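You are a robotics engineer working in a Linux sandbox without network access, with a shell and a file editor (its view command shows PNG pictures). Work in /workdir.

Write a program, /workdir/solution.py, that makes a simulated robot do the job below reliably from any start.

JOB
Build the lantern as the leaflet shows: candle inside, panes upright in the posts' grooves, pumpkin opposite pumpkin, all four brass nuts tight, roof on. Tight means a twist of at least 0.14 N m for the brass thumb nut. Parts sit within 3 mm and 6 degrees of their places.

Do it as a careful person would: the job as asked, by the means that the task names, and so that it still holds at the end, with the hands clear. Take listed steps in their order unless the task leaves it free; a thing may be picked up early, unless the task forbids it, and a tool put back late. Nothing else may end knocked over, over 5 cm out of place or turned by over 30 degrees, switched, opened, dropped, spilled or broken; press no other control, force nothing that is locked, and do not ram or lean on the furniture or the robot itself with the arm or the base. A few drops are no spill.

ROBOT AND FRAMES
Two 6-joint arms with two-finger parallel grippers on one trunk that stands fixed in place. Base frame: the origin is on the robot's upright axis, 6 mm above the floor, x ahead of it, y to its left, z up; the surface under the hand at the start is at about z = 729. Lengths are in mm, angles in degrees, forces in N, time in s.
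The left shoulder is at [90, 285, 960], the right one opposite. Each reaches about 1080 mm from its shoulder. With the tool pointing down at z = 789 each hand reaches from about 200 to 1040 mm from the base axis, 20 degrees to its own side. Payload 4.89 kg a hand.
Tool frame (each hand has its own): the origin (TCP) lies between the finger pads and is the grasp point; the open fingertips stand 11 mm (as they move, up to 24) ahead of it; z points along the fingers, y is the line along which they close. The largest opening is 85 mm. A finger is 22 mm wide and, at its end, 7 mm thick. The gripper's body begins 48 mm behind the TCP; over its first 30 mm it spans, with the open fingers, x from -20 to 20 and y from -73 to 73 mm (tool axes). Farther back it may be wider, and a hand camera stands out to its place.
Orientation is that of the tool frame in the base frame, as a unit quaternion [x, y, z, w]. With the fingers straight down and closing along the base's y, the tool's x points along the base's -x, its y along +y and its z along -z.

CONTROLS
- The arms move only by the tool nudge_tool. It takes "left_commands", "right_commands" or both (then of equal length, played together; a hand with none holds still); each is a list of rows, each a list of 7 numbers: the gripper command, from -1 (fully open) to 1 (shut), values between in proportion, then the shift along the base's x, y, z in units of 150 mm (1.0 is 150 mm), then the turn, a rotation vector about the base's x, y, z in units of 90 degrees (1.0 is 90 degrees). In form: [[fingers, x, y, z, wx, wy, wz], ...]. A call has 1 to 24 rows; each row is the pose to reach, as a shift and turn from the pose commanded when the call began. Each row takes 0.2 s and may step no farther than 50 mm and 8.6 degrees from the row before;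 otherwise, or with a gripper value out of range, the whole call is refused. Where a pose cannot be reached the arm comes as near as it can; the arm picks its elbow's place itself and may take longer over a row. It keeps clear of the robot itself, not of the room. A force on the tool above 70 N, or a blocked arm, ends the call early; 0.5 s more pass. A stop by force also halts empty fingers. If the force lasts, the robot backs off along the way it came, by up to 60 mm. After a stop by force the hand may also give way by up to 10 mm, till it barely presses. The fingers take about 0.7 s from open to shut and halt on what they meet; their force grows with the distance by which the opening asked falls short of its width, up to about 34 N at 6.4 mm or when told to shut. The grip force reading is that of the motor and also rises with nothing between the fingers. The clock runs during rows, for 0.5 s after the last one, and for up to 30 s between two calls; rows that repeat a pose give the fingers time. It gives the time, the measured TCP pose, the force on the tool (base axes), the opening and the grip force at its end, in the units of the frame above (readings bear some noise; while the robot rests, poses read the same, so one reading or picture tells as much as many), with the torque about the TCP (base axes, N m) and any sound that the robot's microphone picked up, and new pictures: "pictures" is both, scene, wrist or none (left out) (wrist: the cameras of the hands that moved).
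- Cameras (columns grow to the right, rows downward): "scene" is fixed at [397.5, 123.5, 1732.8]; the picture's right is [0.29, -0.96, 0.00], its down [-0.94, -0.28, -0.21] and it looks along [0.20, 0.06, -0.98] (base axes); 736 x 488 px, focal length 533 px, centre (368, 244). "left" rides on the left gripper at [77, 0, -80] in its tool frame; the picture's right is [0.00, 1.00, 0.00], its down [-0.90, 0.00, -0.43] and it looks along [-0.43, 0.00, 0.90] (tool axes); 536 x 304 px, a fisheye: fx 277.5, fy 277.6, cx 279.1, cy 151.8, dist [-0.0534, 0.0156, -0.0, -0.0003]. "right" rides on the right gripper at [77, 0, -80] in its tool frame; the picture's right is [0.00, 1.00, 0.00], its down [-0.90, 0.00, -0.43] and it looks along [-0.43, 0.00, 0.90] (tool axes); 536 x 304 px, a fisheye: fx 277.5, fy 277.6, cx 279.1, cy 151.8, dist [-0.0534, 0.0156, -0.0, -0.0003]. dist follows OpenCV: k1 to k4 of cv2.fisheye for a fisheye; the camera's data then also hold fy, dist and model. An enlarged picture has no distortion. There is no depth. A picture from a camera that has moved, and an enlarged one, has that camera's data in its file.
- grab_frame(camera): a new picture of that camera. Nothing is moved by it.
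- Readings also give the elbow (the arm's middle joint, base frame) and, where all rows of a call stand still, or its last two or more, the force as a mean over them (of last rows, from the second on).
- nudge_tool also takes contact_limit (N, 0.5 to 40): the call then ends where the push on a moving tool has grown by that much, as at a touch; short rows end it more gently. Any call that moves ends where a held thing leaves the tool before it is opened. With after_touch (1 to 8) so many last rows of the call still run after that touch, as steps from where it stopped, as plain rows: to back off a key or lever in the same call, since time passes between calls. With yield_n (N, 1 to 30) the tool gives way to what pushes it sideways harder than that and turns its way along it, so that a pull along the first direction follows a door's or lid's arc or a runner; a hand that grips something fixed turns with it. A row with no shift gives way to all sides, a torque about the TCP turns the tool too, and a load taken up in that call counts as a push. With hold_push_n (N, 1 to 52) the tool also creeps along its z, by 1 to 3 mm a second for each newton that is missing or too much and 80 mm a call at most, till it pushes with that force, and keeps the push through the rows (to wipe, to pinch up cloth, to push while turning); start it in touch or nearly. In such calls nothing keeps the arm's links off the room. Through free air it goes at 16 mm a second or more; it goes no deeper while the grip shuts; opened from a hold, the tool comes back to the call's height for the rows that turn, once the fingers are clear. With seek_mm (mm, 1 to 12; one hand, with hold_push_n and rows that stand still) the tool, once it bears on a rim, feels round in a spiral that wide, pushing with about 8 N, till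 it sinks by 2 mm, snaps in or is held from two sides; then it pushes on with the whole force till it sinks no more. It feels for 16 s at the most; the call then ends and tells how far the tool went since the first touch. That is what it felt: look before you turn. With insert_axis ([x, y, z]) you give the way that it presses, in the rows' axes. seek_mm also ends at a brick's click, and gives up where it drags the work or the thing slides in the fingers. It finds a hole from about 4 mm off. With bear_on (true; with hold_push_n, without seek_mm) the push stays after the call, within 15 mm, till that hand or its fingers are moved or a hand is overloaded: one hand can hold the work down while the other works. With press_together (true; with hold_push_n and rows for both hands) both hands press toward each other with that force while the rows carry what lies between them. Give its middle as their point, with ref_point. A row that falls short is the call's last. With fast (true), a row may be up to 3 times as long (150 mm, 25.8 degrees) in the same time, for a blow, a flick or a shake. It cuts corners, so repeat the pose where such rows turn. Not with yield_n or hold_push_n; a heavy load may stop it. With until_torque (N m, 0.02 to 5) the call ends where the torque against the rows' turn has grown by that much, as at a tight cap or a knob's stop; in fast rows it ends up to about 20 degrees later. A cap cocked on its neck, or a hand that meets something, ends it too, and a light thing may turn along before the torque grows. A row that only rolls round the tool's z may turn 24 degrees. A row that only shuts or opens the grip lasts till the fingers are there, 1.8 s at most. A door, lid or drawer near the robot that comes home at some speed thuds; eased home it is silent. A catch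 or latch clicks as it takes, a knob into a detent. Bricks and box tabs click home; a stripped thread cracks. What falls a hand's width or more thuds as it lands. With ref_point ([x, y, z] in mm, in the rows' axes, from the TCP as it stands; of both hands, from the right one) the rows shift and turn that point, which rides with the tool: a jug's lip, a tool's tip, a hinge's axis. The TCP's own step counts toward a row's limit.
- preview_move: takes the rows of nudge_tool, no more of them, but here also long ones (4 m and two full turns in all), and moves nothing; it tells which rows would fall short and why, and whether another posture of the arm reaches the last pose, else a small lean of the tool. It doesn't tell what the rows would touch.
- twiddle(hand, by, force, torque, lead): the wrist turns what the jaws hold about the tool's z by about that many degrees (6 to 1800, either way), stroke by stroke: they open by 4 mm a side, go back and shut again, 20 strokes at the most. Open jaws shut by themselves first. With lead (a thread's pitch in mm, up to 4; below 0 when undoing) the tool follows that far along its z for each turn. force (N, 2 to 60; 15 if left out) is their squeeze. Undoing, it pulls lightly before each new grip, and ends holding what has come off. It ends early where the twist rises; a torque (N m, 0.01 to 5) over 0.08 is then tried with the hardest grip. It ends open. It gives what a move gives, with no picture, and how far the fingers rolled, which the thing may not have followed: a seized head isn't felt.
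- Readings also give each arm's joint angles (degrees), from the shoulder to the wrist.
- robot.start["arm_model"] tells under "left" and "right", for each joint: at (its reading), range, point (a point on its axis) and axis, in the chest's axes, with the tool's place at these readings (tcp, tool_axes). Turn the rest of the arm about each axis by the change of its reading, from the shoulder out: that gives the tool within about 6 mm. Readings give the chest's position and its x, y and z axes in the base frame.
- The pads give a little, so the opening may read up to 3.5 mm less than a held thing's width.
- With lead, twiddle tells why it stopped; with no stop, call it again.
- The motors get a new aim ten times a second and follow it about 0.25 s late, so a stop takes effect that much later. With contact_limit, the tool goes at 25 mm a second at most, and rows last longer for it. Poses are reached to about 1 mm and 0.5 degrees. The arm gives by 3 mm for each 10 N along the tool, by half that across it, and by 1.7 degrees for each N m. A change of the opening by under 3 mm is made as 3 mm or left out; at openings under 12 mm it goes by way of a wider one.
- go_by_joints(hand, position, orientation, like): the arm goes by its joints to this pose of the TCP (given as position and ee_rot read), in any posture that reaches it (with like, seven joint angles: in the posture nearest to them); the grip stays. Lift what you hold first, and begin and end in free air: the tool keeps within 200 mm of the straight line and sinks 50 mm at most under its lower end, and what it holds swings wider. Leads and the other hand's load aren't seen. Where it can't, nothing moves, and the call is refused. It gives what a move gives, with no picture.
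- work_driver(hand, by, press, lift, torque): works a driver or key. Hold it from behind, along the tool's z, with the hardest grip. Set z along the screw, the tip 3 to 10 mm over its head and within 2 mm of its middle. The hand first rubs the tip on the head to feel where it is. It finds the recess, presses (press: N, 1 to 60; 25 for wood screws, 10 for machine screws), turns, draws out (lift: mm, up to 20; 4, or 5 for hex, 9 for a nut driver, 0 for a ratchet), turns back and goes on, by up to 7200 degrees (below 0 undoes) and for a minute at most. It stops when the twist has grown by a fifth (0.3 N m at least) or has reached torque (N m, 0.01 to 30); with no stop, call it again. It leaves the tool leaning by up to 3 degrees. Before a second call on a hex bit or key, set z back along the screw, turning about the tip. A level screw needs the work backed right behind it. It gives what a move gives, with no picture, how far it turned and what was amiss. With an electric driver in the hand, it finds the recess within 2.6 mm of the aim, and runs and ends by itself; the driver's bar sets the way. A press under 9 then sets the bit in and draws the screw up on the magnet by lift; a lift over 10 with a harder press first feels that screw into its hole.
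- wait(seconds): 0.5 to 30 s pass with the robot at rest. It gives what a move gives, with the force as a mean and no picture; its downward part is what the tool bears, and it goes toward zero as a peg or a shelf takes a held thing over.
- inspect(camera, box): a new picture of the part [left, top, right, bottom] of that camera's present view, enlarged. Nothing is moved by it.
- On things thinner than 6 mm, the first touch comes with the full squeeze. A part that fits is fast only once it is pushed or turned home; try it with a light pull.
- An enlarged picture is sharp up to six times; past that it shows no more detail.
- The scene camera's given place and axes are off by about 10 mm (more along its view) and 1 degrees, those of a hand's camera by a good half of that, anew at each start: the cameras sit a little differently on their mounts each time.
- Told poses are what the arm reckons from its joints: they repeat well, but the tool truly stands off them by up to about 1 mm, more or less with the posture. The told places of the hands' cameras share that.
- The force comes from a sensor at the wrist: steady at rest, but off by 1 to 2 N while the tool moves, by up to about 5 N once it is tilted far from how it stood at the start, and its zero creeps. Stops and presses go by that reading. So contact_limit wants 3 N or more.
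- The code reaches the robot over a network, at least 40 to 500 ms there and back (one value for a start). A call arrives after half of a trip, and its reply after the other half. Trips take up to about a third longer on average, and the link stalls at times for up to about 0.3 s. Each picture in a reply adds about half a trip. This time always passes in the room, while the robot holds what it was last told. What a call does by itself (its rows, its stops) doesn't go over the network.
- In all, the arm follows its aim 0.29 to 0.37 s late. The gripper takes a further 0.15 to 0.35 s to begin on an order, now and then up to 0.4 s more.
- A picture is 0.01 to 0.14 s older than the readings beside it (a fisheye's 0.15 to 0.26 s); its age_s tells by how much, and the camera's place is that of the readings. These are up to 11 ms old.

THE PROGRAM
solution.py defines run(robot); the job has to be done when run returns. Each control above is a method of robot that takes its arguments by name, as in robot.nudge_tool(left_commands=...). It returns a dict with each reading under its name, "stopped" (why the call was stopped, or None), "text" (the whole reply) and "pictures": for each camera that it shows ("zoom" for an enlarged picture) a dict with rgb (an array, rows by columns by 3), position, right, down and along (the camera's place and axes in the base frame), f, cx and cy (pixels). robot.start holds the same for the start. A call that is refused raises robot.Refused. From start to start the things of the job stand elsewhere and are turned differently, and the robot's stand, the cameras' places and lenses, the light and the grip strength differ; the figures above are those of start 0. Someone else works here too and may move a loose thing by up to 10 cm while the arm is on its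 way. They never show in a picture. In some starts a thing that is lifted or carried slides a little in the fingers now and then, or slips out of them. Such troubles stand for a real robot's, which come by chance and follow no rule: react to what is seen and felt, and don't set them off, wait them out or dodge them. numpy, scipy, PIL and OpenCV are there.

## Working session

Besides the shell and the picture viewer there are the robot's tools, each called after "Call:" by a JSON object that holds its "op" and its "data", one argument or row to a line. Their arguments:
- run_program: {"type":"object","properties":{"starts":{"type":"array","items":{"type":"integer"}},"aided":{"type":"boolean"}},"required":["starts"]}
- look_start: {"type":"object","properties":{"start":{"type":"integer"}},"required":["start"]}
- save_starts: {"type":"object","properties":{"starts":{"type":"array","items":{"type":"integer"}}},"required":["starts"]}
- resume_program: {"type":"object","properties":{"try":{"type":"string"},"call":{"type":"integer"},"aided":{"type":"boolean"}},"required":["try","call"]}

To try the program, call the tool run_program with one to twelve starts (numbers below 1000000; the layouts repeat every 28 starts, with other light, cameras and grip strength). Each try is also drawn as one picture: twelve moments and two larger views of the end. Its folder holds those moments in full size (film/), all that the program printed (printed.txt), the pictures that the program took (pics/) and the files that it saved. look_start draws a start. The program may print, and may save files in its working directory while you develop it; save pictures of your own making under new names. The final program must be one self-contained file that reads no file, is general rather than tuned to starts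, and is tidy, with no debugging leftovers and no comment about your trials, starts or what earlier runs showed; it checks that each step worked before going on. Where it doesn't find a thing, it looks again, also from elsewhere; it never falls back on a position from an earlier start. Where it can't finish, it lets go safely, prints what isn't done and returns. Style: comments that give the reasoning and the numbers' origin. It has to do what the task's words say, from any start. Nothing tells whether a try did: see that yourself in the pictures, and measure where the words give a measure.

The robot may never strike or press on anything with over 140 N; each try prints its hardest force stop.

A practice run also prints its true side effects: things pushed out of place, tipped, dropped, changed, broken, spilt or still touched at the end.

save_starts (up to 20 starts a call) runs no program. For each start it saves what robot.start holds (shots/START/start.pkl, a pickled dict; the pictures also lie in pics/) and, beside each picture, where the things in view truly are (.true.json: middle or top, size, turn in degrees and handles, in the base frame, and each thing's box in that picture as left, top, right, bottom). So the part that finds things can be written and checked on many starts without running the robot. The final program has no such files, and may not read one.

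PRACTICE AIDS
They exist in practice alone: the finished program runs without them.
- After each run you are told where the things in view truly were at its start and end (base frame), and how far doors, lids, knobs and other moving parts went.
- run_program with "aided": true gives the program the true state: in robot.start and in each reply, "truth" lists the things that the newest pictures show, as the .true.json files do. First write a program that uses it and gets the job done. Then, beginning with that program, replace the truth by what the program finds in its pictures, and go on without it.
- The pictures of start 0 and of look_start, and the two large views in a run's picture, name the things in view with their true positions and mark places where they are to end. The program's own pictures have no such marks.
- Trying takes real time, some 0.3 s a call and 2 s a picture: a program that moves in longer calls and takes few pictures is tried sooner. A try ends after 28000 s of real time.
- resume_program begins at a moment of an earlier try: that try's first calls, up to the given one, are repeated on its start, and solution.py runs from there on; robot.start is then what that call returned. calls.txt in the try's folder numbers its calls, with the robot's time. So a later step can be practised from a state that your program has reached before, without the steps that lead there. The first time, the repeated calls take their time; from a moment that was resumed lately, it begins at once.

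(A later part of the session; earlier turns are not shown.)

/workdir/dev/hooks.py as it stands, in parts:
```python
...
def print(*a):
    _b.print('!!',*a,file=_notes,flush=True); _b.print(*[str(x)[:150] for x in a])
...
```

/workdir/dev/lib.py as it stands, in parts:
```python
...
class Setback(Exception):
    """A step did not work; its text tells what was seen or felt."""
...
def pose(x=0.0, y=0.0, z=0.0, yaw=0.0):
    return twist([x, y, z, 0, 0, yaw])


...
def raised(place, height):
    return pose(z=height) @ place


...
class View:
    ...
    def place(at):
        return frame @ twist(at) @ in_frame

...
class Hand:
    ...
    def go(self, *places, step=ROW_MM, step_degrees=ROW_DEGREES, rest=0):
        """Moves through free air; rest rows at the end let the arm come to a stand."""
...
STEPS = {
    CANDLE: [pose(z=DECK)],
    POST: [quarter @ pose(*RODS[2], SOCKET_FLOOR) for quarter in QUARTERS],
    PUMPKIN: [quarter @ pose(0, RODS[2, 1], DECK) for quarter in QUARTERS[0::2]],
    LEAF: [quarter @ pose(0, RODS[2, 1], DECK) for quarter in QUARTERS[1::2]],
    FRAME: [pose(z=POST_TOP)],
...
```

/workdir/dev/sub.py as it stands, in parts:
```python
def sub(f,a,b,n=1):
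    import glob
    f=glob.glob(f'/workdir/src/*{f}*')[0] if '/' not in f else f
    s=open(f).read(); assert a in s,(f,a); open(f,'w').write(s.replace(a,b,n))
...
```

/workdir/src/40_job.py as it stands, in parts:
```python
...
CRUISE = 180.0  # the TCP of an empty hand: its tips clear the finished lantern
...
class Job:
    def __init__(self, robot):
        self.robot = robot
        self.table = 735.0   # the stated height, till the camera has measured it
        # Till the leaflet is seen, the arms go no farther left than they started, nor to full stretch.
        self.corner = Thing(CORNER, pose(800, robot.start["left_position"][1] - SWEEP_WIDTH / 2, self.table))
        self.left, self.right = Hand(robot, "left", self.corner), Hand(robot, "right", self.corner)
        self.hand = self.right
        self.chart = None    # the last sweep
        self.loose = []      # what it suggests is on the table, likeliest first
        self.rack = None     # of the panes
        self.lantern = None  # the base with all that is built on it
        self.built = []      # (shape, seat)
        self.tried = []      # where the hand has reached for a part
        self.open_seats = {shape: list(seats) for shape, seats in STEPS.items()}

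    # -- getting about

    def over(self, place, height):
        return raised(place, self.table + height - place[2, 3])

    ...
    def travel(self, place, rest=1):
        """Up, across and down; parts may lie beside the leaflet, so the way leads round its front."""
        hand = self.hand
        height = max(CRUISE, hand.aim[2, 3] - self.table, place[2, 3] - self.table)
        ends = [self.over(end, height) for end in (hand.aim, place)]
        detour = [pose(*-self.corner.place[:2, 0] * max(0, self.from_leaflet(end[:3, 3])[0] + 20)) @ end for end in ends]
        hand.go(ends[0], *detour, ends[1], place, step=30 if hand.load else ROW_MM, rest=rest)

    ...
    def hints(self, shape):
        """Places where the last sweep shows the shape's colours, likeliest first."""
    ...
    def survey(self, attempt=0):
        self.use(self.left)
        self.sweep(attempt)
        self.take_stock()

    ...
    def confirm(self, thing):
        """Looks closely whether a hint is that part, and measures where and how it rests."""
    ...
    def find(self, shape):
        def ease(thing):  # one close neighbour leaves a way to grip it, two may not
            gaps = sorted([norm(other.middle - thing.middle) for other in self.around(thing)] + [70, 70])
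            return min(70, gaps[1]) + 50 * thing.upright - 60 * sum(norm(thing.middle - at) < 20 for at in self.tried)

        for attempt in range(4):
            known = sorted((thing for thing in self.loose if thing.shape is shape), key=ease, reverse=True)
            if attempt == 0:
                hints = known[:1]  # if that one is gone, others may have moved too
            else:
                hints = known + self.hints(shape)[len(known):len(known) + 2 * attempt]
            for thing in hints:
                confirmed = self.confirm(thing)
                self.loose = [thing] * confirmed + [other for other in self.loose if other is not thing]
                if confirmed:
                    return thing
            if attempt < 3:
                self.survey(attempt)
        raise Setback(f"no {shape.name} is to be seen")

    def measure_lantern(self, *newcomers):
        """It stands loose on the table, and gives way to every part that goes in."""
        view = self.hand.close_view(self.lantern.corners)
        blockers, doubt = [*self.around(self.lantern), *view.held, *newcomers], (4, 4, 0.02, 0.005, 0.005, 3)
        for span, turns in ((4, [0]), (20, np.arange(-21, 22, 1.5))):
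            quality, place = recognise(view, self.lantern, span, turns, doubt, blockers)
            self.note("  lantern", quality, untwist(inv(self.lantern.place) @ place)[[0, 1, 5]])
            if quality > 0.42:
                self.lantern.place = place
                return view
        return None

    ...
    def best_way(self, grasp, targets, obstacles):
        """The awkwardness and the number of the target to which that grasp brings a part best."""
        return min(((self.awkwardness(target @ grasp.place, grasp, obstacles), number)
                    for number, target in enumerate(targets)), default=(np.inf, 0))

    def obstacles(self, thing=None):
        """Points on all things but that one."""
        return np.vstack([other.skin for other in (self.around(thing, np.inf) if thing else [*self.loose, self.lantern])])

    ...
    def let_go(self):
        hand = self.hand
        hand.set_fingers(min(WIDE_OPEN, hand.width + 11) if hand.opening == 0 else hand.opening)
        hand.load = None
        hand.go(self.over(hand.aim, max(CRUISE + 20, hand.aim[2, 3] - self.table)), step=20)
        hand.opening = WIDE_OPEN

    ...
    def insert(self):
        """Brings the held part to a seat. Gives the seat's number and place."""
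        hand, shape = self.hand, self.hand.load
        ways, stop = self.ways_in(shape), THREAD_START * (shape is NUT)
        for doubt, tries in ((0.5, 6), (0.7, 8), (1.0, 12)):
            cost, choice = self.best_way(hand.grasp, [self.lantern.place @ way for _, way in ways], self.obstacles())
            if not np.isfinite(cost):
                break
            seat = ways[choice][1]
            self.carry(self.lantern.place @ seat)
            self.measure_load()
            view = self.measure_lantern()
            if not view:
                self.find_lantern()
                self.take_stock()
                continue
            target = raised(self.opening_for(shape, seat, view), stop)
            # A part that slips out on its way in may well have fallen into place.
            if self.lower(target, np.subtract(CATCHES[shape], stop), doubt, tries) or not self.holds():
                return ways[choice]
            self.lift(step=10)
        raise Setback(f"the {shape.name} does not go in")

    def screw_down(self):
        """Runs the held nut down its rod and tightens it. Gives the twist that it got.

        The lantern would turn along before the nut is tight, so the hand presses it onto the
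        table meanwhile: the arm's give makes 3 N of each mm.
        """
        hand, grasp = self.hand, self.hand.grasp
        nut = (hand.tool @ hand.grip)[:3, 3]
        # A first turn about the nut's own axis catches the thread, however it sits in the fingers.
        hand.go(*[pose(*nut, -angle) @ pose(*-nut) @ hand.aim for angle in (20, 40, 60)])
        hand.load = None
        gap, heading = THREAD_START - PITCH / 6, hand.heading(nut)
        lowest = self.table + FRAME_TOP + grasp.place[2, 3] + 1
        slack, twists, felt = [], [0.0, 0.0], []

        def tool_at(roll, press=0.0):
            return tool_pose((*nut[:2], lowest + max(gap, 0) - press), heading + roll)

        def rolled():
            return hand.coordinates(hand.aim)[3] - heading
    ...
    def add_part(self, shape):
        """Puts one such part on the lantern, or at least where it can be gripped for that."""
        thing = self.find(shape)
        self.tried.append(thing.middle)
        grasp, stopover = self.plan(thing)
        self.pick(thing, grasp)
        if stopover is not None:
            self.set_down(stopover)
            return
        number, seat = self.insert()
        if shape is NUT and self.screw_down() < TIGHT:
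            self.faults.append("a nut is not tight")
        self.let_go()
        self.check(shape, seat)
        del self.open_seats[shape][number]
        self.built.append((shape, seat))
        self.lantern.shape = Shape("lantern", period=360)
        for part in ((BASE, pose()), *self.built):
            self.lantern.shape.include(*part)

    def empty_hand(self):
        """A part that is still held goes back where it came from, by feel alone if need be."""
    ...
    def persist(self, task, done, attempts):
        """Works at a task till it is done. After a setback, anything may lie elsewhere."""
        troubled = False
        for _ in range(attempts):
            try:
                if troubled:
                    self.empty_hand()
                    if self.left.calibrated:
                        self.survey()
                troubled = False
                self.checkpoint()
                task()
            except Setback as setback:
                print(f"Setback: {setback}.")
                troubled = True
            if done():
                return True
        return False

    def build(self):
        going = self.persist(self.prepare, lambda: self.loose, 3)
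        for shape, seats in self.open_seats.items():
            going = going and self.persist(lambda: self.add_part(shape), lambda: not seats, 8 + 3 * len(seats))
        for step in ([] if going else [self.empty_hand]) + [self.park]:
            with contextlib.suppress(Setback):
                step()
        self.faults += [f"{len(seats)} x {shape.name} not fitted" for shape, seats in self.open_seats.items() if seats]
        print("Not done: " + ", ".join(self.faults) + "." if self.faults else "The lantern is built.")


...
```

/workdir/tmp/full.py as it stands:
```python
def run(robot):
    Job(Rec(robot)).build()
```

```bash
cd /workdir && cp -r src tmp/src_023 && cat dev/sub.py && cat > tmp/e1.py <<'E'
from sub import *
J='src/40_job.py'
sub(J,'''        self.open_seats = {shape: list(seats) for shape, seats in STEPS.items()}
''','''        self.open_seats = {shape: list(seats) for shape, seats in STEPS.items()}
        self.setbacks = 0    # since the last part went in
        self.faults = []
''')
sub(J,'''        height = max(CRUISE, hand.aim[2, 3] - self.table, place[2, 3] - self.table)
        ends = [self.over(end, height) for end in (hand.aim, place)]
''','''        ends = [self.over(end, max(CRUISE, end[2, 3] - self.table)) for end in (hand.aim, place)]
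''')
s=open(J).read(); a=s.index("        for attempt in range(4):\n            known"); b=s.index("    def measure_lantern")
s=s[:a]+'''        known = sorted((thing for thing in self.loose if thing.shape is shape), key=ease, reverse=True)
        # If the first one is gone, it may now be in the way elsewhere, which calls for a new survey.
        for thing in known + self.hints(shape)[len(known):][:min(self.setbacks, 4)] if self.setbacks else known[:1]:
            confirmed = self.confirm(thing)
            self.loose = [thing] * confirmed + [other for other in self.loose if other is not thing]
            if confirmed:
                return thing
        raise Setback(f"the {shape.name} is not where it was looked for")

'''+s[b:]
a=s.index("        troubled = False\n        for _ in range(attempts)"); b=s.index("    def build")
s=s[:a]+'''        troubled = False
        for _ in range(attempts):
            try:
                if troubled:
                    self.empty_hand()
                    if self.left.calibrated:
                        self.survey(self.setbacks - 1)
                troubled = False
                self.checkpoint()
                task()
            except Setback as setback:
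                print(f"Setback: {setback}.")
                troubled = True
                self.setbacks += 1
            if done():
                return True
        return False

'''+s[b:]
open(J,'w').write(s)
sub(J,'''        self.built.append((shape, seat))
''','''        self.built.append((shape, seat))
        self.setbacks = 0
''')
sub(J,'''            cost, choice = self.best_way(hand.grasp, [self.lantern.place @ way for _, way in ways], self.obstacles())
''','''            # They are rated 10 mm higher up, since the fingertips come equally close to any seat.
            cost, choice = self.best_way(hand.grasp, [self.lantern.place @ raised(way, 10) for _, way in ways], self.obstacles())
''')
sub(J,'''        hand.go(*[pose(*nut, -angle) @ pose(*-nut) @ hand.aim for angle in (20, 40, 60)])
        hand.load = None
''','''        hand.load = None
        hand.go(*[pose(*nut, -angle) @ pose(*-nut) @ hand.aim for angle in (20, 40, 60)])
''')
E
PYTHONPATH=dev python3 tmp/e1.py && dev/build.sh dev/rec.py dev/hooks.py tmp/full.py && echo ok; df -h /workdir | tail -1; du -sh runs
```

```text
def sub(f,a,b,n=1):
    import glob
    f=glob.glob(f'/workdir/src/*{f}*')[0] if '/' not in f else f
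    s=open(f).read(); assert a in s,(f,a); open(f,'w').write(s.replace(a,b,n))
def between(f,a,b,new):
    import glob
    f=glob.glob(f'/workdir/src/*{f}*')[0] if '/' not in f else f
    s=open(f).read(); i=s.index(a); j=s.index(b,i+1) if b else len(s); open(f,'w').write(s[:i]+new+s[j:])
ok
/dev/vda        252G  7.1G   75G   9% /
5.3G	runs
```

Call:
{"op": "run_program", "data": {
  "starts": [56,57,58,59,60,61,62,63,64,65,66,67],
  "aided": true
}}

```text
start 56: the program ran to its end; ended at 2130 s after 1178 calls; force stops 0; side effects: none; picture: runs/024_start56/film.png
truly, at the start (base frame, mm): lantern base middle [554.0, 93.0, 796.0], turned -45.0 degrees; grooved post middle [491.0, 405.0, 779.0], turned -82.0 degrees; grooved post middle [585.0, 523.0, 779.0], turned 22.0 degrees; grooved post middle [757.0, 448.0, 779.0], turned -89.0 degrees; grooved post middle [706.0, 506.0, 779.0], turned 177.0 degrees; pumpkin pane middle [579.0, 304.0, 783.0], turned -127.0 degrees; leaf pane middle [544.0, 330.0, 783.0], turned -127.0 degrees; pumpkin pane middle [614.0, 277.0, 783.0], turned -127.0 degrees; leaf pane middle [649.0, 250.0, 783.0], turned -127.0 degrees; battery candle middle [694.0, 26.0, 765.0], turned 180.0 degrees; lantern frame middle [621.0, -90.0, 739.0], turned -6.0 degrees; lantern roof middle [736.0, -44.0, 755.0], turned 88.0 degrees; brass thumb nut middle [706.0, 145.0, 744.0], turned -146.0 degrees; brass thumb nut middle [369.0, -21.0, 744.0], turned -86.0 degrees; brass thumb nut middle [570.0, -184.0, 744.0], turned 92.0 degrees; brass thumb nut middle [755.0, 85.0, 744.0], turned -169.0 degrees
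truly, at the end (base frame, mm): lantern base middle [568.0, 127.0, 796.0], turned -81.0 degrees; grooved post middle [523.0, 160.0, 794.0], turned -81.0 degrees; grooved post middle [614.0, 93.0, 794.0], turned 99.0 degrees; grooved post middle [602.0, 173.0, 794.0], turned -171.0 degrees; grooved post middle [535.0, 81.0, 794.0], turned 8.0 degrees; pumpkin pane middle [575.0, 86.0, 795.0], turned 9.0 degrees; leaf pane middle [608.0, 132.0, 795.0], turned -82.0 degrees; pumpkin pane middle [563.0, 166.0, 795.0], turned 9.0 degrees; leaf pane middle [530.0, 121.0, 795.0], turned -81.0 degrees; battery candle middle [569.0, 127.0, 782.0], turned -82.0 degrees; lantern frame middle [569.0, 126.0, 844.0], turned 8.0 degrees; lantern roof middle [736.0, -44.0, 755.0], turned 88.0 degrees; brass thumb nut middle [535.0, 81.0, 858.0], turned 7.0 degrees; brass thumb nut middle [523.0, 160.0, 858.0], turned 157.0 degrees; brass thumb nut middle [614.0, 93.0, 858.0], turned -69.0 degrees; brass thumb nut middle [602.0, 172.0, 858.0], turned 20.0 degrees
Setback: the nut is not on its seat.
Setback: the nut is not where it was looked for.
Setback: the nut is not where it was looked for.
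Setback: the nut is not where it was looked for.
Setback: the nut is not where it was looked for.
Setback: the nut is not where it was looked for.
Setback: the nut is not where it was looked for.
Setback: the nut is not where it was looked for.
Setback: the nut is not where it was looked for.
Setback: the nut is not where it was looked for.
Setback: the nut is not where it was looked for.
Setback: the nut is not where it was looked for.
Setback: the nut is not where it was looked for.
Setback: the nut is not where it was looked for.
Setback: the nut is not where it was looked for.
Setback: the nut is not where it was looked for.
Setback: the nut is not where it was looked for.
Not done: 1 x nut not fitted, 1 x roof not fitted.

start 57: the program ran to its end; ended at 1836 s after 874 calls; force stops 0; side effects: none; picture: runs/024_start57/film.png
truly, at the start (base frame, mm): lantern base middle [654.0, 109.0, 802.0], turned -89.0 degrees; grooved post middle [487.0, 408.0, 785.0], turned -109.0 degrees; grooved post middle [493.0, 462.0, 785.0], turned -27.0 degrees; grooved post middle [593.0, 405.0, 785.0], turned -60.0 degrees; grooved post middle [531.0, 404.0, 785.0], turned 155.0 degrees; pumpkin pane middle [628.0, 285.0, 789.0], turned -112.0 degrees; leaf pane middle [587.0, 301.0, 789.0], turned -112.0 degrees; pumpkin pane middle [669.0, 268.0, 789.0], turned -112.0 degrees; leaf pane middle [709.0, 252.0, 789.0], turned -112.0 degrees; battery candle middle [575.0, -216.0, 771.0], turned -77.0 degrees; lantern frame middle [577.0, -71.0, 745.0], turned 103.0 degrees; lantern roof middle [442.0, 69.0, 761.0], turned 138.0 degrees; brass thumb nut middle [516.0, -192.0, 750.0], turned -168.0 degrees; brass thumb nut middle [547.0, 26.0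, 750.0], turned 85.0 degrees; brass thumb nut middle [729.0, 19.0, 750.0], turned -99.0 degrees; brass thumb nut middle [709.0, -85.0, 750.0], turned 62.0 degrees
truly, at the end (base frame, mm): lantern base middle [656.0, 94.0, 802.0], turned -78.0 degrees; grooved post middle [688.0, 142.0, 800.0], turned -168.0 degrees; grooved post middle [626.0, 47.0, 800.0], turned 12.0 degrees; grooved post middle [704.0, 64.0, 800.0], turned 101.0 degrees; grooved post middle [610.0, 125.0, 800.0], turned -79.0 degrees; pumpkin pane middle [649.0, 133.0, 801.0], turned 12.0 degrees; leaf pane middle [618.0, 86.0, 801.0], turned -78.0 degrees; pumpkin pane middle [666.0, 55.0, 801.0], turned 12.0 degrees; leaf pane middle [697.0, 102.0, 801.0], turned -79.0 degrees; battery candle middle [657.0, 94.0, 788.0], turned -68.0 degrees; lantern frame middle [656.0, 94.0, 850.0], turned -168.0 degrees; lantern roof middle [656.0, 94.0, 869.0], turned -168.0 degrees; brass thumb nut middle [704.0, 63.0, 864.0], turned -122.0 degrees; brass thumb nut middle [688.0, 142.0, 864.0], turned 163.0 degrees; brass thumb nut middle [625.0, 47.0, 864.0], turned -78.0 degrees; brass thumb nut middle [609.0, 126.0, 864.0], turned 117.0 degrees
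The lantern is built.

start 58: the program ran to its end; ended at 1434 s after 708 calls; force stops 0; side effects: none; picture: runs/024_start58/film.png
truly, at the start (base frame, mm): lantern base middle [564.0, 176.0, 793.0], turned 41.0 degrees; grooved post middle [504.0, 438.0, 776.0], turned -85.0 degrees; grooved post middle [486.0, 522.0, 776.0], turned -22.0 degrees; grooved post middle [600.0, 483.0, 776.0], turned -94.0 degrees; grooved post middle [658.0, 554.0, 776.0], turned -152.0 degrees; pumpkin pane middle [525.0, 330.0, 780.0], turned -82.0 degrees; leaf pane middle [481.0, 324.0, 780.0], turned -82.0 degrees; pumpkin pane middle [568.0, 337.0, 780.0], turned -82.0 degrees; leaf pane middle [612.0, 343.0, 780.0], turned -82.0 degrees; battery candle middle [478.0, -54.0, 762.0], turned 45.0 degrees; lantern frame middle [612.0, -51.0, 736.0], turned -75.0 degrees; lantern roof middle [702.0, 160.0, 752.0], turned 30.0 degrees; brass thumb nut middle [656.0, 63.0, 741.0], turned 38.0 degrees; brass thumb nut middle [403.0, 90.0, 741.0], turned -16.0 degrees; brass thumb nut middle [741.0, 52.0, 741.0], turned 45.0 degrees; brass thumb nut middle [399.0, -112.0, 741.0], turned -103.0 degrees
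truly, at the end (base frame, mm): lantern base middle [563.0, 175.0, 793.0], turned 37.0 degrees; grooved post middle [556.0, 119.0, 791.0], turned 37.0 degrees; grooved post middle [507.0, 183.0, 791.0], turned -54.0 degrees; grooved post middle [570.0, 231.0, 791.0], turned -142.0 degrees; grooved post middle [619.0, 167.0, 791.0], turned 129.0 degrees; pumpkin pane middle [539.0, 207.0, 792.0], turned 37.0 degrees; leaf pane middle [531.0, 151.0, 792.0], turned 128.0 degrees; pumpkin pane middle [588.0, 143.0, 792.0], turned 37.0 degrees; leaf pane middle [594.0, 199.0, 792.0], turned -53.0 degrees; battery candle middle [562.0, 176.0, 779.0], turned -95.0 degrees; lantern frame middle [563.0, 175.0, 841.0], turned 37.0 degrees; lantern roof middle [563.0, 175.0, 860.0], turned -143.0 degrees; brass thumb nut middle [619.0, 167.0, 855.0], turned -172.0 degrees; brass thumb nut middle [570.0, 231.0, 855.0], turned 143.0 degrees; brass thumb nut middle [555.0, 119.0, 855.0], turned 64.0 degrees; brass thumb nut middle [507.0, 183.0, 855.0], turned -83.0 degrees
The lantern is built.

start 59: the program ran to its end; ended at 1595 s after 843 calls; force stops 0; side effects: none; picture: runs/024_start59/film.png
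truly, at the start (base frame, mm): lantern base middle [644.0, 253.0, 788.0], turned -15.0 degrees; grooved post middle [528.0, 541.0, 770.0], turned -55.0 degrees; grooved post middle [460.0, 476.0, 770.0], turned 11.0 degrees; grooved post middle [605.0, 526.0, 770.0], turned -49.0 degrees; grooved post middle [657.0, 524.0, 770.0], turned 143.0 degrees; pumpkin pane middle [609.0, 412.0, 774.0], turned -96.0 degrees; leaf pane middle [565.0, 416.0, 774.0], turned -96.0 degrees; pumpkin pane middle [653.0, 407.0, 774.0], turned -96.0 degrees; leaf pane middle [696.0, 403.0, 774.0], turned -96.0 degrees; battery candle middle [827.0, -60.0, 756.0], turned 35.0 degrees; lantern frame middle [618.0, 42.0, 730.0], turned -93.0 degrees; lantern roof middle [744.0, 96.0, 746.0], turned 142.0 degrees; brass thumb nut middle [760.0, -25.0, 735.0], turned 26.0 degrees; brass thumb nut middle [646.0, -54.0, 735.0], turned 53.0 degrees; brass thumb nut middle [660.0, 145.0, 735.0], turned -93.0 degrees; brass thumb nut middle [484.0, -3.0, 735.0], turned -68.0 degrees
truly, at the end (base frame, mm): lantern base middle [636.0, 259.0, 788.0], turned -8.0 degrees; grooved post middle [669.0, 214.0, 785.0], turned 81.0 degrees; grooved post middle [590.0, 226.0, 785.0], turned -8.0 degrees; grooved post middle [601.0, 305.0, 785.0], turned -99.0 degrees; grooved post middle [681.0, 293.0, 785.0], turned 171.0 degrees; pumpkin pane middle [595.0, 265.0, 786.0], turned 82.0 degrees; leaf pane middle [641.0, 298.0, 786.0], turned 172.0 degrees; pumpkin pane middle [674.0, 253.0, 786.0], turned 82.0 degrees; leaf pane middle [629.0, 220.0, 786.0], turned -8.0 degrees; battery candle middle [635.0, 259.0, 773.0], turned -153.0 degrees; lantern frame middle [635.0, 259.0, 835.0], turned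 82.0 degrees; lantern roof middle [635.0, 259.0, 854.0], turned -98.0 degrees; brass thumb nut middle [669.0, 214.0, 849.0], turned 63.0 degrees; brass thumb nut middle [681.0, 293.0, 849.0], turned -54.0 degrees; brass thumb nut middle [602.0, 305.0, 849.0], turned -55.0 degrees; brass thumb nut middle [590.0, 226.0, 849.0], turned -26.0 degrees
Setback: the post does not go in.
The lantern is built.

start 60: the program ran to its end; ended at 1324 s after 626 calls; force stops 0; side effects: none; picture: runs/024_start60/film.png
truly, at the start (base frame, mm): lantern base middle [615.0, 243.0, 798.0], turned -85.0 degrees; grooved post middle [655.0, 412.0, 781.0], turned -101.0 degrees; grooved post middle [500.0, 482.0, 781.0], turned 47.0 degrees; grooved post middle [720.0, 509.0, 781.0], turned -47.0 degrees; grooved post middle [659.0, 516.0, 781.0], turned -178.0 degrees; pumpkin pane middle [503.0, 402.0, 785.0], turned -89.0 degrees; leaf pane middle [459.0, 401.0, 785.0], turned -89.0 degrees; pumpkin pane middle [547.0, 403.0, 785.0], turned -89.0 degrees; leaf pane middle [591.0, 403.0, 785.0], turned -89.0 degrees; battery candle middle [624.0, 115.0, 766.0], turned 17.0 degrees; lantern frame middle [461.0, 162.0, 741.0], turned -74.0 degrees; lantern roof middle [580.0, 29.0, 756.0], turned 56.0 degrees; brass thumb nut middle [662.0, -2.0, 745.0], turned -120.0 degrees; brass thumb nut middle [458.0, 39.0, 745.0], turned -15.0 degrees; brass thumb nut middle [724.0, -92.0, 745.0], turned -67.0 degrees; brass thumb nut middle [466.0, -41.0, 745.0], turned 42.0 degrees
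truly, at the end (base frame, mm): lantern base middle [614.0, 239.0, 798.0], turned -90.0 degrees; grooved post middle [574.0, 279.0, 795.0], turned -90.0 degrees; grooved post middle [574.0, 199.0, 795.0], turned 0.0 degrees; grooved post middle [654.0, 199.0, 795.0], turned 90.0 degrees; grooved post middle [653.0, 279.0, 795.0], turned -179.0 degrees; pumpkin pane middle [614.0, 279.0, 796.0], turned 0.0 degrees; leaf pane middle [654.0, 240.0, 796.0], turned -89.0 degrees; pumpkin pane middle [615.0, 199.0, 796.0], turned 0.0 degrees; leaf pane middle [574.0, 240.0, 796.0], turned -90.0 degrees; battery candle middle [613.0, 240.0, 784.0], turned -168.0 degrees; lantern frame middle [614.0, 239.0, 845.0], turned -180.0 degrees; lantern roof middle [614.0, 239.0, 865.0], turned -180.0 degrees; brass thumb nut middle [573.0, 279.0, 860.0], turned 149.0 degrees; brass thumb nut middle [653.0, 279.0, 860.0], turned -122.0 degrees; brass thumb nut middle [574.0, 199.0, 860.0], turned -165.0 degrees; brass thumb nut middle [654.0, 199.0, 860.0], turned -77.0 degrees
The lantern is built.

start 61: the program ran to its end; ended at 2764 s after 1447 calls; force stops 0; side effects: none; picture: runs/024_start61/film.png
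truly, at the start (base frame, mm): lantern base middle [659.0, 117.0, 795.0], turned -2.0 degrees; grooved post middle [461.0, 225.0, 777.0], turned -115.0 degrees; grooved post middle [505.0, 314.0, 777.0], turned 28.0 degrees; grooved post middle [553.0, 383.0, 777.0], turned -61.0 degrees; grooved post middle [715.0, 398.0, 777.0], turned 135.0 degrees; pumpkin pane middle [616.0, 283.0, 781.0], turned -93.0 degrees; leaf pane middle [572.0, 285.0, 781.0], turned -93.0 degrees; pumpkin pane middle [660.0, 281.0, 781.0], turned -93.0 degrees; leaf pane middle [704.0, 279.0, 781.0], turned -93.0 degrees; battery candle middle [623.0, -62.0, 763.0], turned -24.0 degrees; lantern frame middle [494.0, -112.0, 737.0], turned -179.0 degrees; lantern roof middle [736.0, 2.0, 753.0], turned 86.0 degrees; brass thumb nut middle [586.0, 1.0, 742.0], turned -86.0 degrees; brass thumb nut middle [459.0, 91.0, 742.0], turned 35.0 degrees; brass thumb nut middle [667.0, -250.0, 742.0], turned 5.0 degrees; brass thumb nut middle [524.0, -205.0, 742.0], turned 0.0 degrees
truly, at the end (base frame, mm): lantern base middle [667.0, 110.0, 795.0], turned 4.0 degrees; grooved post middle [630.0, 68.0, 792.0], turned 4.0 degrees; grooved post middle [705.0, 153.0, 792.0], turned -177.0 degrees; grooved post middle [625.0, 148.0, 792.0], turned -86.0 degrees; grooved post middle [710.0, 74.0, 792.0], turned 93.0 degrees; pumpkin pane middle [665.0, 150.0, 793.0], turned -176.0 degrees; leaf pane middle [707.0, 113.0, 793.0], turned -86.0 degrees; pumpkin pane middle [670.0, 70.0, 793.0], turned 4.0 degrees; leaf pane middle [628.0, 109.0, 793.0], turned -86.0 degrees; battery candle middle [668.0, 111.0, 780.0], turned -18.0 degrees; lantern frame middle [668.0, 111.0, 842.0], turned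 -87.0 degrees; lantern roof middle [736.0, 2.0, 753.0], turned 86.0 degrees; brass thumb nut middle [705.0, 153.0, 861.0], turned 51.0 degrees; brass thumb nut middle [710.0, 73.0, 856.0], turned 149.0 degrees; brass thumb nut middle [785.0, -93.0, 742.0], turned 34.0 degrees; brass thumb nut middle [630.0, 68.0, 856.0], turned -75.0 degrees
Setback: the left hand did not arrive: stopped in row 5 (left hand): the held thing left the tool; the commanded pose is now the measured one.
Setback: the left hand did not arrive: stopped in row 5 (left hand): the held thing left the tool; the commanded pose is now the measured one.
Setback: the left hand did not arrive: the arm fell short.
Setback: the left hand did not arrive: the arm fell short.
Setback: the left hand did not arrive: the arm fell short.
Setback: the left hand did not arrive: the arm fell short.
Setback: the left hand did not arrive: the arm fell short.
Setback: the left hand did not arrive: the arm fell short.
Setback: the left hand did not arrive: the arm fell short.
Setback: the left hand did not arrive: the arm fell short.
Setback: the left hand did not arrive: the arm fell short.
Setback: the nut is not where it was looked for.
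Setback: the left hand did not arrive: the arm fell short.
Setback: the left hand did not arrive: the arm fell short.
Setback: the left hand did not arrive: stopped in row 5 (left hand): the held thing left the tool; the commanded pose is now the measured one.
Setback: the nut is not where it was looked for.
Not done: 2 x nut not fitted, 1 x roof not fitted.

start 62: the program ran to its end; ended at 2641 s after 1285 calls; force stops 0; side effects: none; picture: runs/024_start62/film.png
truly, at the start (base frame, mm): lantern base middle [478.0, -160.0, 798.0], turned -166.0 degrees; grooved post middle [661.0, 271.0, 781.0], turned -62.0 degrees; grooved post middle [628.0, 438.0, 781.0], turned -20.0 degrees; grooved post middle [710.0, 304.0, 781.0], turned -110.0 degrees; grooved post middle [582.0, 434.0, 781.0], turned 157.0 degrees; pumpkin pane middle [573.0, 148.0, 785.0], turned -62.0 degrees; leaf pane middle [534.0, 127.0, 785.0], turned -62.0 degrees; pumpkin pane middle [611.0, 169.0, 785.0], turned -62.0 degrees; leaf pane middle [650.0, 190.0, 785.0], turned -62.0 degrees; battery candle middle [597.0, -202.0, 766.0], turned -130.0 degrees; lantern frame middle [448.0, -323.0, 741.0], turned 179.0 degrees; lantern roof middle [685.0, -164.0, 756.0], turned -34.0 degrees; brass thumb nut middle [757.0, -251.0, 745.0], turned 111.0 degrees; brass thumb nut middle [722.0, -13.0, 745.0], turned 32.0 degrees; brass thumb nut middle [593.0, -56.0, 745.0], turned -149.0 degrees; tail feather middle [588.0, -440.0, 789.0], turned -92.0 degrees
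truly, at the end (base frame, mm): lantern base middle [498.0, -195.0, 798.0], turned 153.0 degrees; grooved post middle [552.0, -177.0, 795.0], turned 154.0 degrees; grooved post middle [516.0, -249.0, 795.0], turned 64.0 degrees; grooved post middle [444.0, -214.0, 795.0], turned -27.0 degrees; grooved post middle [480.0, -142.0, 795.0], turned -117.0 degrees; pumpkin pane middle [516.0, -160.0, 796.0], turned -26.0 degrees; leaf pane middle [462.0, -178.0, 796.0], turned -116.0 degrees; pumpkin pane middle [480.0, -232.0, 796.0], turned -26.0 degrees; leaf pane middle [534.0, -214.0, 796.0], turned -117.0 degrees; battery candle middle [499.0, -196.0, 784.0], turned 169.0 degrees; lantern frame middle [498.0, -195.0, 845.0], turned -26.0 degrees; lantern roof middle [685.0, -163.0, 756.0], turned -34.0 degrees; brass thumb nut middle [664.0, -203.0, 745.0], turned 10.0 degrees; brass thumb nut middle [444.0, -213.0, 860.0], turned -52.0 degrees; brass thumb nut middle [516.0, -249.0, 864.0], turned -109.0 degrees; brass thumb nut middle [540.0, -21.0, 745.0], turned 14.0 degrees
Setback: the nut is not on its seat.
Setback: the left hand did not arrive: the arm fell short.
Setback: the left hand did not arrive: the arm fell short.
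Setback: the left hand did not arrive: the arm fell short.
Setback: the left hand did not arrive: the arm fell short.
Setback: the left hand did not arrive: the arm fell short.
Setback: the left hand did not arrive: the arm fell short.
Setback: the left hand did not arrive: the arm fell short.
Setback: the left hand did not arrive: the arm fell short.
Setback: the left hand did not arrive: the arm fell short.
Setback: the left hand did not arrive: stopped in row 11 (left hand): the held thing left the tool; the commanded pose is now the measured one.
Setback: the left hand did not arrive: the arm fell short.
Setback: the left hand did not arrive: the arm fell short.
Setback: the left hand did not arrive: the arm fell short.
Setback: the left hand did not arrive: the arm fell short.
Not done: 4 x nut not fitted, 1 x roof not fitted.

start 63: the program ran to its end; ended at 1441 s after 685 calls; force stops 0; side effects: none; picture: runs/024_start63/film.png
truly, at the start (base frame, mm): lantern base middle [697.0, 231.0, 803.0], turned 127.0 degrees; grooved post middle [585.0, 447.0, 785.0], turned -110.0 degrees; grooved post middle [597.0, 528.0, 785.0], turned 31.0 degrees; grooved post middle [573.0, 396.0, 785.0], turned -109.0 degrees; grooved post middle [775.0, 546.0, 785.0], turned -176.0 degrees; pumpkin pane middle [690.0, 412.0, 789.0], turned -78.0 degrees; leaf pane middle [647.0, 403.0, 789.0], turned -78.0 degrees; pumpkin pane middle [733.0, 421.0, 789.0], turned -78.0 degrees; leaf pane middle [776.0, 430.0, 789.0], turned -78.0 degrees; battery candle middle [533.0, 207.0, 771.0], turned -125.0 degrees; lantern frame middle [637.0, 55.0, 745.0], turned -82.0 degrees; lantern roof middle [515.0, -96.0, 761.0], turned 123.0 degrees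; brass thumb nut middle [417.0, 42.0, 750.0], turned -73.0 degrees; brass thumb nut middle [734.0, 100.0, 750.0], turned 112.0 degrees; brass thumb nut middle [743.0, 15.0, 750.0], turned 120.0 degrees; brass thumb nut middle [506.0, 12.0, 750.0], turned 174.0 degrees
truly, at the end (base frame, mm): lantern base middle [698.0, 229.0, 803.0], turned 127.0 degrees; grooved post middle [706.0, 286.0, 800.0], turned -143.0 degrees; grooved post middle [754.0, 221.0, 800.0], turned 127.0 degrees; grooved post middle [642.0, 238.0, 800.0], turned -53.0 degrees; grooved post middle [690.0, 173.0, 800.0], turned 36.0 degrees; pumpkin pane middle [674.0, 262.0, 801.0], turned -143.0 degrees; leaf pane middle [666.0, 205.0, 801.0], turned -54.0 degrees; pumpkin pane middle [722.0, 198.0, 801.0], turned -143.0 degrees; leaf pane middle [730.0, 252.0, 801.0], turned -54.0 degrees; battery candle middle [698.0, 229.0, 788.0], turned 92.0 degrees; lantern frame middle [698.0, 229.0, 850.0], turned -54.0 degrees; lantern roof middle [698.0, 229.0, 869.0], turned -144.0 degrees; brass thumb nut middle [642.0, 238.0, 864.0], turned -128.0 degrees; brass thumb nut middle [754.0, 221.0, 864.0], turned 53.0 degrees; brass thumb nut middle [689.0, 174.0, 864.0], turned 98.0 degrees; brass thumb nut middle [706.0, 285.0, 864.0], turned 142.0 degrees
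The lantern is built.

start 64: the program ran to its end; ended at 1710 s after 825 calls; force stops 0; side effects: none; picture: runs/024_start64/film.png
truly, at the start (base frame, mm): lantern base middle [704.0, 94.0, 791.0], turned 168.0 degrees; grooved post middle [559.0, 379.0, 774.0], turned -99.0 degrees; grooved post middle [525.0, 431.0, 774.0], turned -10.0 degrees; grooved post middle [653.0, 382.0, 774.0], turned -93.0 degrees; grooved post middle [712.0, 296.0, 774.0], turned 154.0 degrees; pumpkin pane middle [527.0, 261.0, 778.0], turned -78.0 degrees; leaf pane middle [484.0, 252.0, 778.0], turned -78.0 degrees; pumpkin pane middle [570.0, 270.0, 778.0], turned -78.0 degrees; leaf pane middle [613.0, 279.0, 778.0], turned -78.0 degrees; battery candle middle [717.0, -170.0, 759.0], turned -40.0 degrees; lantern frame middle [422.0, -52.0, 734.0], turned -38.0 degrees; lantern roof middle [608.0, -83.0, 749.0], turned 39.0 degrees; brass thumb nut middle [638.0, -1.0, 738.0], turned -52.0 degrees; brass thumb nut middle [745.0, -102.0, 738.0], turned -132.0 degrees; brass thumb nut middle [671.0, -229.0, 738.0], turned 55.0 degrees; brass thumb nut middle [519.0, -241.0, 738.0], turned 151.0 degrees
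truly, at the end (base frame, mm): lantern base middle [706.0, 97.0, 791.0], turned 166.0 degrees; grooved post middle [657.0, 68.0, 788.0], turned -14.0 degrees; grooved post middle [676.0, 146.0, 788.0], turned -105.0 degrees; grooved post middle [735.0, 48.0, 788.0], turned 76.0 degrees; grooved post middle [754.0, 126.0, 788.0], turned 166.0 degrees; pumpkin pane middle [666.0, 107.0, 789.0], turned 76.0 degrees; leaf pane middle [715.0, 135.0, 789.0], turned 166.0 degrees; pumpkin pane middle [745.0, 87.0, 789.0], turned 76.0 degrees; leaf pane middle [696.0, 58.0, 789.0], turned 166.0 degrees; battery candle middle [706.0, 98.0, 777.0], turned 125.0 degrees; lantern frame middle [705.0, 97.0, 838.0], turned 166.0 degrees; lantern roof middle [705.0, 98.0, 858.0], turned -14.0 degrees; brass thumb nut middle [658.0, 68.0, 853.0], turned -32.0 degrees; brass thumb nut middle [754.0, 126.0, 853.0], turned -78.0 degrees; brass thumb nut middle [735.0, 49.0, 853.0], turned -77.0 degrees; brass thumb nut middle [677.0, 145.0, 853.0], turned 15.0 degrees
The lantern is built.

start 65: the program ran to its end; ended at 1493 s after 713 calls; force stops 0; side effects: none; picture: runs/024_start65/film.png
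truly, at the start (base frame, mm): lantern base middle [602.0, 155.0, 799.0], turned 94.0 degrees; grooved post middle [515.0, 404.0, 781.0], turned -105.0 degrees; grooved post middle [519.0, 467.0, 781.0], turned -12.0 degrees; grooved post middle [741.0, 408.0, 781.0], turned -103.0 degrees; grooved post middle [640.0, 415.0, 781.0], turned 138.0 degrees; pumpkin pane middle [599.0, 297.0, 785.0], turned -71.0 degrees; leaf pane middle [557.0, 283.0, 785.0], turned -71.0 degrees; pumpkin pane middle [640.0, 312.0, 785.0], turned -71.0 degrees; leaf pane middle [682.0, 326.0, 785.0], turned -71.0 degrees; battery candle middle [631.0, -164.0, 767.0], turned 154.0 degrees; lantern frame middle [512.0, -78.0, 741.0], turned -81.0 degrees; lantern roof middle [718.0, 58.0, 757.0], turned -2.0 degrees; brass thumb nut middle [461.0, 177.0, 746.0], turned 141.0 degrees; brass thumb nut middle [519.0, 67.0, 746.0], turned -108.0 degrees; brass thumb nut middle [672.0, -23.0, 746.0], turned 32.0 degrees; brass thumb nut middle [614.0, 53.0, 746.0], turned -82.0 degrees
truly, at the end (base frame, mm): lantern base middle [603.0, 155.0, 799.0], turned 91.0 degrees; grooved post middle [644.0, 115.0, 796.0], turned 90.0 degrees; grooved post middle [563.0, 194.0, 796.0], turned -89.0 degrees; grooved post middle [564.0, 114.0, 796.0], turned 0.0 degrees; grooved post middle [643.0, 195.0, 796.0], turned -179.0 degrees; pumpkin pane middle [602.0, 195.0, 797.0], turned -180.0 degrees; leaf pane middle [644.0, 155.0, 797.0], turned -89.0 degrees; pumpkin pane middle [605.0, 114.0, 797.0], turned -179.0 degrees; leaf pane middle [564.0, 153.0, 797.0], turned -90.0 degrees; battery candle middle [603.0, 156.0, 784.0], turned 155.0 degrees; lantern frame middle [604.0, 154.0,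 846.0], turned -179.0 degrees; lantern roof middle [604.0, 154.0, 865.0], turned -89.0 degrees; brass thumb nut middle [564.0, 114.0, 860.0], turned -119.0 degrees; brass thumb nut middle [643.0, 195.0, 860.0], turned 16.0 degrees; brass thumb nut middle [644.0, 115.0, 860.0], turned -75.0 degrees; brass thumb nut middle [563.0, 194.0, 860.0], turned -166.0 degrees
The lantern is built.

start 66: the program ran to its end; ended at 1603 s after 749 calls; force stops 0; side effects: none; picture: runs/024_start66/film.png
truly, at the start (base frame, mm): lantern base middle [666.0, 223.0, 797.0], turned -86.0 degrees; grooved post middle [551.0, 451.0, 780.0], turned -72.0 degrees; grooved post middle [607.0, 539.0, 780.0], turned 26.0 degrees; grooved post middle [818.0, 494.0, 780.0], turned -101.0 degrees; grooved post middle [589.0, 590.0, 780.0], turned -169.0 degrees; pumpkin pane middle [566.0, 357.0, 784.0], turned -90.0 degrees; leaf pane middle [522.0, 357.0, 784.0], turned -90.0 degrees; pumpkin pane middle [610.0, 357.0, 784.0], turned -90.0 degrees; leaf pane middle [654.0, 356.0, 784.0], turned -90.0 degrees; battery candle middle [729.0, -23.0, 765.0], turned -19.0 degrees; lantern frame middle [491.0, 39.0, 740.0], turned -119.0 degrees; lantern roof middle [491.0, 206.0, 755.0], turned -121.0 degrees; brass thumb nut middle [664.0, 104.0, 744.0], turned -49.0 degrees; brass thumb nut middle [673.0, -31.0, 744.0], turned -127.0 degrees; brass thumb nut middle [803.0, -100.0, 744.0], turned 16.0 degrees; brass thumb nut middle [759.0, 100.0, 744.0], turned -69.0 degrees
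truly, at the end (base frame, mm): lantern base middle [666.0, 221.0, 797.0], turned -91.0 degrees; grooved post middle [705.0, 180.0, 794.0], turned 88.0 degrees; grooved post middle [708.0, 260.0, 794.0], turned 179.0 degrees; grooved post middle [627.0, 262.0, 794.0], turned -92.0 degrees; grooved post middle [625.0, 182.0, 794.0], turned -1.0 degrees; pumpkin pane middle [665.0, 181.0, 795.0], turned -2.0 degrees; leaf pane middle [706.0, 220.0, 795.0], turned 88.0 degrees; pumpkin pane middle [667.0, 261.0, 795.0], turned 178.0 degrees; leaf pane middle [626.0, 222.0, 795.0], turned -92.0 degrees; battery candle middle [667.0, 221.0, 783.0], turned -14.0 degrees; lantern frame middle [667.0, 222.0, 844.0], turned 178.0 degrees; lantern roof middle [667.0, 222.0, 864.0], turned -2.0 degrees; brass thumb nut middle [627.0, 262.0, 859.0], turned 13.0 degrees; brass thumb nut middle [707.0, 260.0, 859.0], turned 151.0 degrees; brass thumb nut middle [625.0, 182.0, 859.0], turned -77.0 degrees; brass thumb nut middle [705.0, 180.0, 859.0], turned -168.0 degrees
Setback: the candle is not as it was seen.
Setback: the left hand did not arrive: stopped in row 11 (left hand): the held thing left the tool; the commanded pose is now the measured one.
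The lantern is built.

start 67: the program ran to its end; ended at 1396 s after 598 calls; force stops 0; side effects: none; picture: runs/024_start67/film.png
truly, at the start (base frame, mm): lantern base middle [536.0, 116.0, 801.0], turned -154.0 degrees; grooved post middle [559.0, 418.0, 784.0], turned -68.0 degrees; grooved post middle [612.0, 425.0, 784.0], turned -27.0 degrees; grooved post middle [755.0, 366.0, 784.0], turned -86.0 degrees; grooved post middle [748.0, 430.0, 784.0], turned -147.0 degrees; pumpkin pane middle [606.0, 314.0, 788.0], turned -86.0 degrees; leaf pane middle [562.0, 311.0, 788.0], turned -86.0 degrees; pumpkin pane middle [650.0, 317.0, 788.0], turned -86.0 degrees; leaf pane middle [694.0, 319.0, 788.0], turned -86.0 degrees; battery candle middle [750.0, -56.0, 769.0], turned 109.0 degrees; lantern frame middle [578.0, -56.0, 744.0], turned -89.0 degrees; lantern roof middle [682.0, 205.0, 759.0], turned 70.0 degrees; brass thumb nut middle [746.0, -3.0, 748.0], turned 0.0 degrees; brass thumb nut middle [576.0, -142.0, 748.0], turned -158.0 degrees; brass thumb nut middle [422.0, -14.0, 748.0], turned -166.0 degrees; brass thumb nut middle [686.0, -107.0, 748.0], turned 19.0 degrees
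truly, at the end (base frame, mm): lantern base middle [531.0, 115.0, 801.0], turned -151.0 degrees; grooved post middle [516.0, 61.0, 798.0], turned 29.0 degrees; grooved post middle [546.0, 170.0, 798.0], turned -151.0 degrees; grooved post middle [586.0, 100.0, 798.0], turned 119.0 degrees; grooved post middle [477.0, 131.0, 798.0], turned -60.0 degrees; pumpkin pane middle [511.0, 150.0, 799.0], turned 29.0 degrees; leaf pane middle [496.0, 96.0, 799.0], turned -61.0 degrees; pumpkin pane middle [551.0, 80.0, 799.0], turned 29.0 degrees; leaf pane middle [566.0, 134.0, 799.0], turned 119.0 degrees; battery candle middle [530.0, 116.0, 787.0], turned -39.0 degrees; lantern frame middle [531.0, 115.0, 848.0], turned -151.0 degrees; lantern roof middle [531.0, 115.0, 868.0], turned -61.0 degrees; brass thumb nut middle [585.0, 100.0, 863.0], turned 40.0 degrees; brass thumb nut middle [477.0, 131.0, 863.0], turned 87.0 degrees; brass thumb nut middle [516.0, 61.0, 863.0], turned 89.0 degrees; brass thumb nut middle [546.0, 170.0, 863.0], turned -94.0 degrees
The lantern is built.
```

```bash
cd /workdir; python3 dev/digest.py 24 56 | cut -c1-330 | head -22; python3 dev/digest.py 24 61 | cut -c1-330 | tail -n +12 | head -14;  python3 dev/digest.py 24 62 | cut -c1-400 | head -22
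```

```text
== 024_start56
 leaflet.62 lantern?.76 cal12 leaflet.59
75 candle?.82/.77 v-0 sits.70/0.36
96 post?.96/.97 v3 v3 v3 v3 v3 v3 v3 v3 v3 v3 v3 v3 v3 v0 ok
188 post?.89/.80 ag.95(-0.33 1.40) SLID(q0.58 -0.01 1.95) v1 ok
210 post?.84/.85 v3 v0 ok
242 post?.89/.65 v109 v96 v96 v3 v3 v2 v3 v-0 ok
303 pumpkin?.93/.77 v-0 ok
324 pumpkin?.89/.76 v-0 sits.96/0.23(-2.07 -0.28 -0.02)
347 leaf?.90/.83 v-0 ok
367 leaf?.88/.83 v-0 ok
390 frame?.94/.89 v0 ok
413 nut?.82/.74 SLID(q0.82 0.0 -2.73) v4 v4 v0 gap-0.12 tw0.25x4 ok
468 nut?.76/.82 v4 v4 v0 gap-0.05 tw0.24x5 lan.12(1.44 0.94 2.88) lan.18(22.79 6.49 -12.32) leaflet.59 lantern?.76 sits.12/0.00(-2.62 3.35 0.16) sits.15/0.00(2.37 2.92 0.19) sits.24/0.00(1.67 2.88 0.26) !!the nut is not on its seat.
584 nut?.81/.85 v1 gap0.01 tw0.25x4 ok
628 nut?.81/.91 v0 gap-0.00 tw0.24x3 ok
671 nut?.39/.00t88 !!the nut is not where it was looked for.
700 nut?.34/.81t88 nut?.40/.00t88 !!the nut is not where it was looked for.
737 nut?.32/.96t128 nut?.34/.00t88 !!the nut is not where it was looked for.
768 !!the nut is not where it was looked for.
799 nut?.40/.00t88 nut?.38/.80t88 !!the nut is not where it was looked for.
830 nut?.25/.00t145 nut?.37/.00t88 nut?.37/.96t58 !!the nut is not where it was looked for.
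464 frame?.91/.89 !!the left hand did not arrive: stopped in row 5 (left hand): the held thing left the tool; 
501 frame?.90/.89 v1 ok
526 nut?.78/.84 cal13 nut?.75/.84 stop4(y-108 l0>l90) v0
572 nut?.90/.85 !!the left hand did not arrive: stopped in row 5 (left hand): the held thing left the tool; 
611 nut?.83/.88 v0 gap0.01 tw0.28x4 ok
656 nut?.84/.89 v0 gap0.01 tw0.26x4 ok
701 nut?.80/.84 v4 v0 !!the left hand did not arrive: the arm fell short.
756 nut?.88/.86 !!the left hand did not arrive: the arm fell short.
808 nut?.87/.87 !!the left hand did not arrive: the arm fell short.
851 nut?.87/.87 !!the left hand did not arrive: the arm fell short.
899 nut?.31/.71t88 ANY.24t88 nut?.88/.86 !!the left hand did not arrive: the arm fell short.
952 nut?.59/.00t88 ANY.00t0 nut?.87/.87 !!the left hand did not arrive: the arm fell short.
1010 nut?.00/.00 ANY.00t0 nut?.89/.84 !!the left hand did not arrive: the arm fell short.
1061 nut?.28/.00t88 ANY.21t58 nut?.84/.88 !!the left hand did not arrive: the arm fell short.
== 024_start62
 leaflet.65 lantern?.89 cal11 leaflet.62
73 candle?.85/.78 v-0 sits.72/0.26
94 post?.88/.78 v2 v2 v3 v3 v-0 ok
141 post?.92/.72 v3 v-0 ok
168 post?.92/.85 v3 v-0 ok
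198 post?.84/.75 v-0 ok
222 pumpkin?.79/.97 v-1 ok
246 pumpkin?.82/.97 v-0 ok
272 leaf?.93/.76 SLID(q0.79 -0.02 3.52) v-0 ok
292 leaf?.92/.82 v-1 sits.93/0.00
314 frame?.93/.89 v0 ok
335 nut?.93/.85 cal13 nut?.93/.84 stop4(y-92 l0>l90) v0
382 nut?.90/.85 SLID(q0.86 -0.01 -2.7) v0 gap-0.05 tw0.21x4 lan.13(4.38 -0.91 0.47) lan.19(13.38 -16.67 -18.68) leaflet.62 lantern?.20 lantern?.45 lantern?.82 sits.19/0.00(3.6 2.13 0.2) sits.19/0.00(3.11 -0.84 0.2) sits.17/0.00(-2.41 -1.6 -0.05) !!the nut is not on its seat.
489 nut?.90/.76 SLID(q0.86 0.01 1.71) v1 !!the left hand did not arrive: the arm fell short.
541 nut?.89/.80 !!the left hand did not arrive: the arm fell short.
585 nut?.87/.89 stop4(y82 l30>l95) v0
603 nut?.92/.80 !!the left hand did not arrive: the arm fell short.
654 nut?.91/.77 !!the left hand did not arrive: the arm fell short.
696 nut?.95/.86 stop21(y51 l30>l109) v-0
715 nut?.83/.75 !!the left hand did not arrive: the arm fell short.
764 nut?.91/.78 stop5(y-36 l30>l80) v0
```

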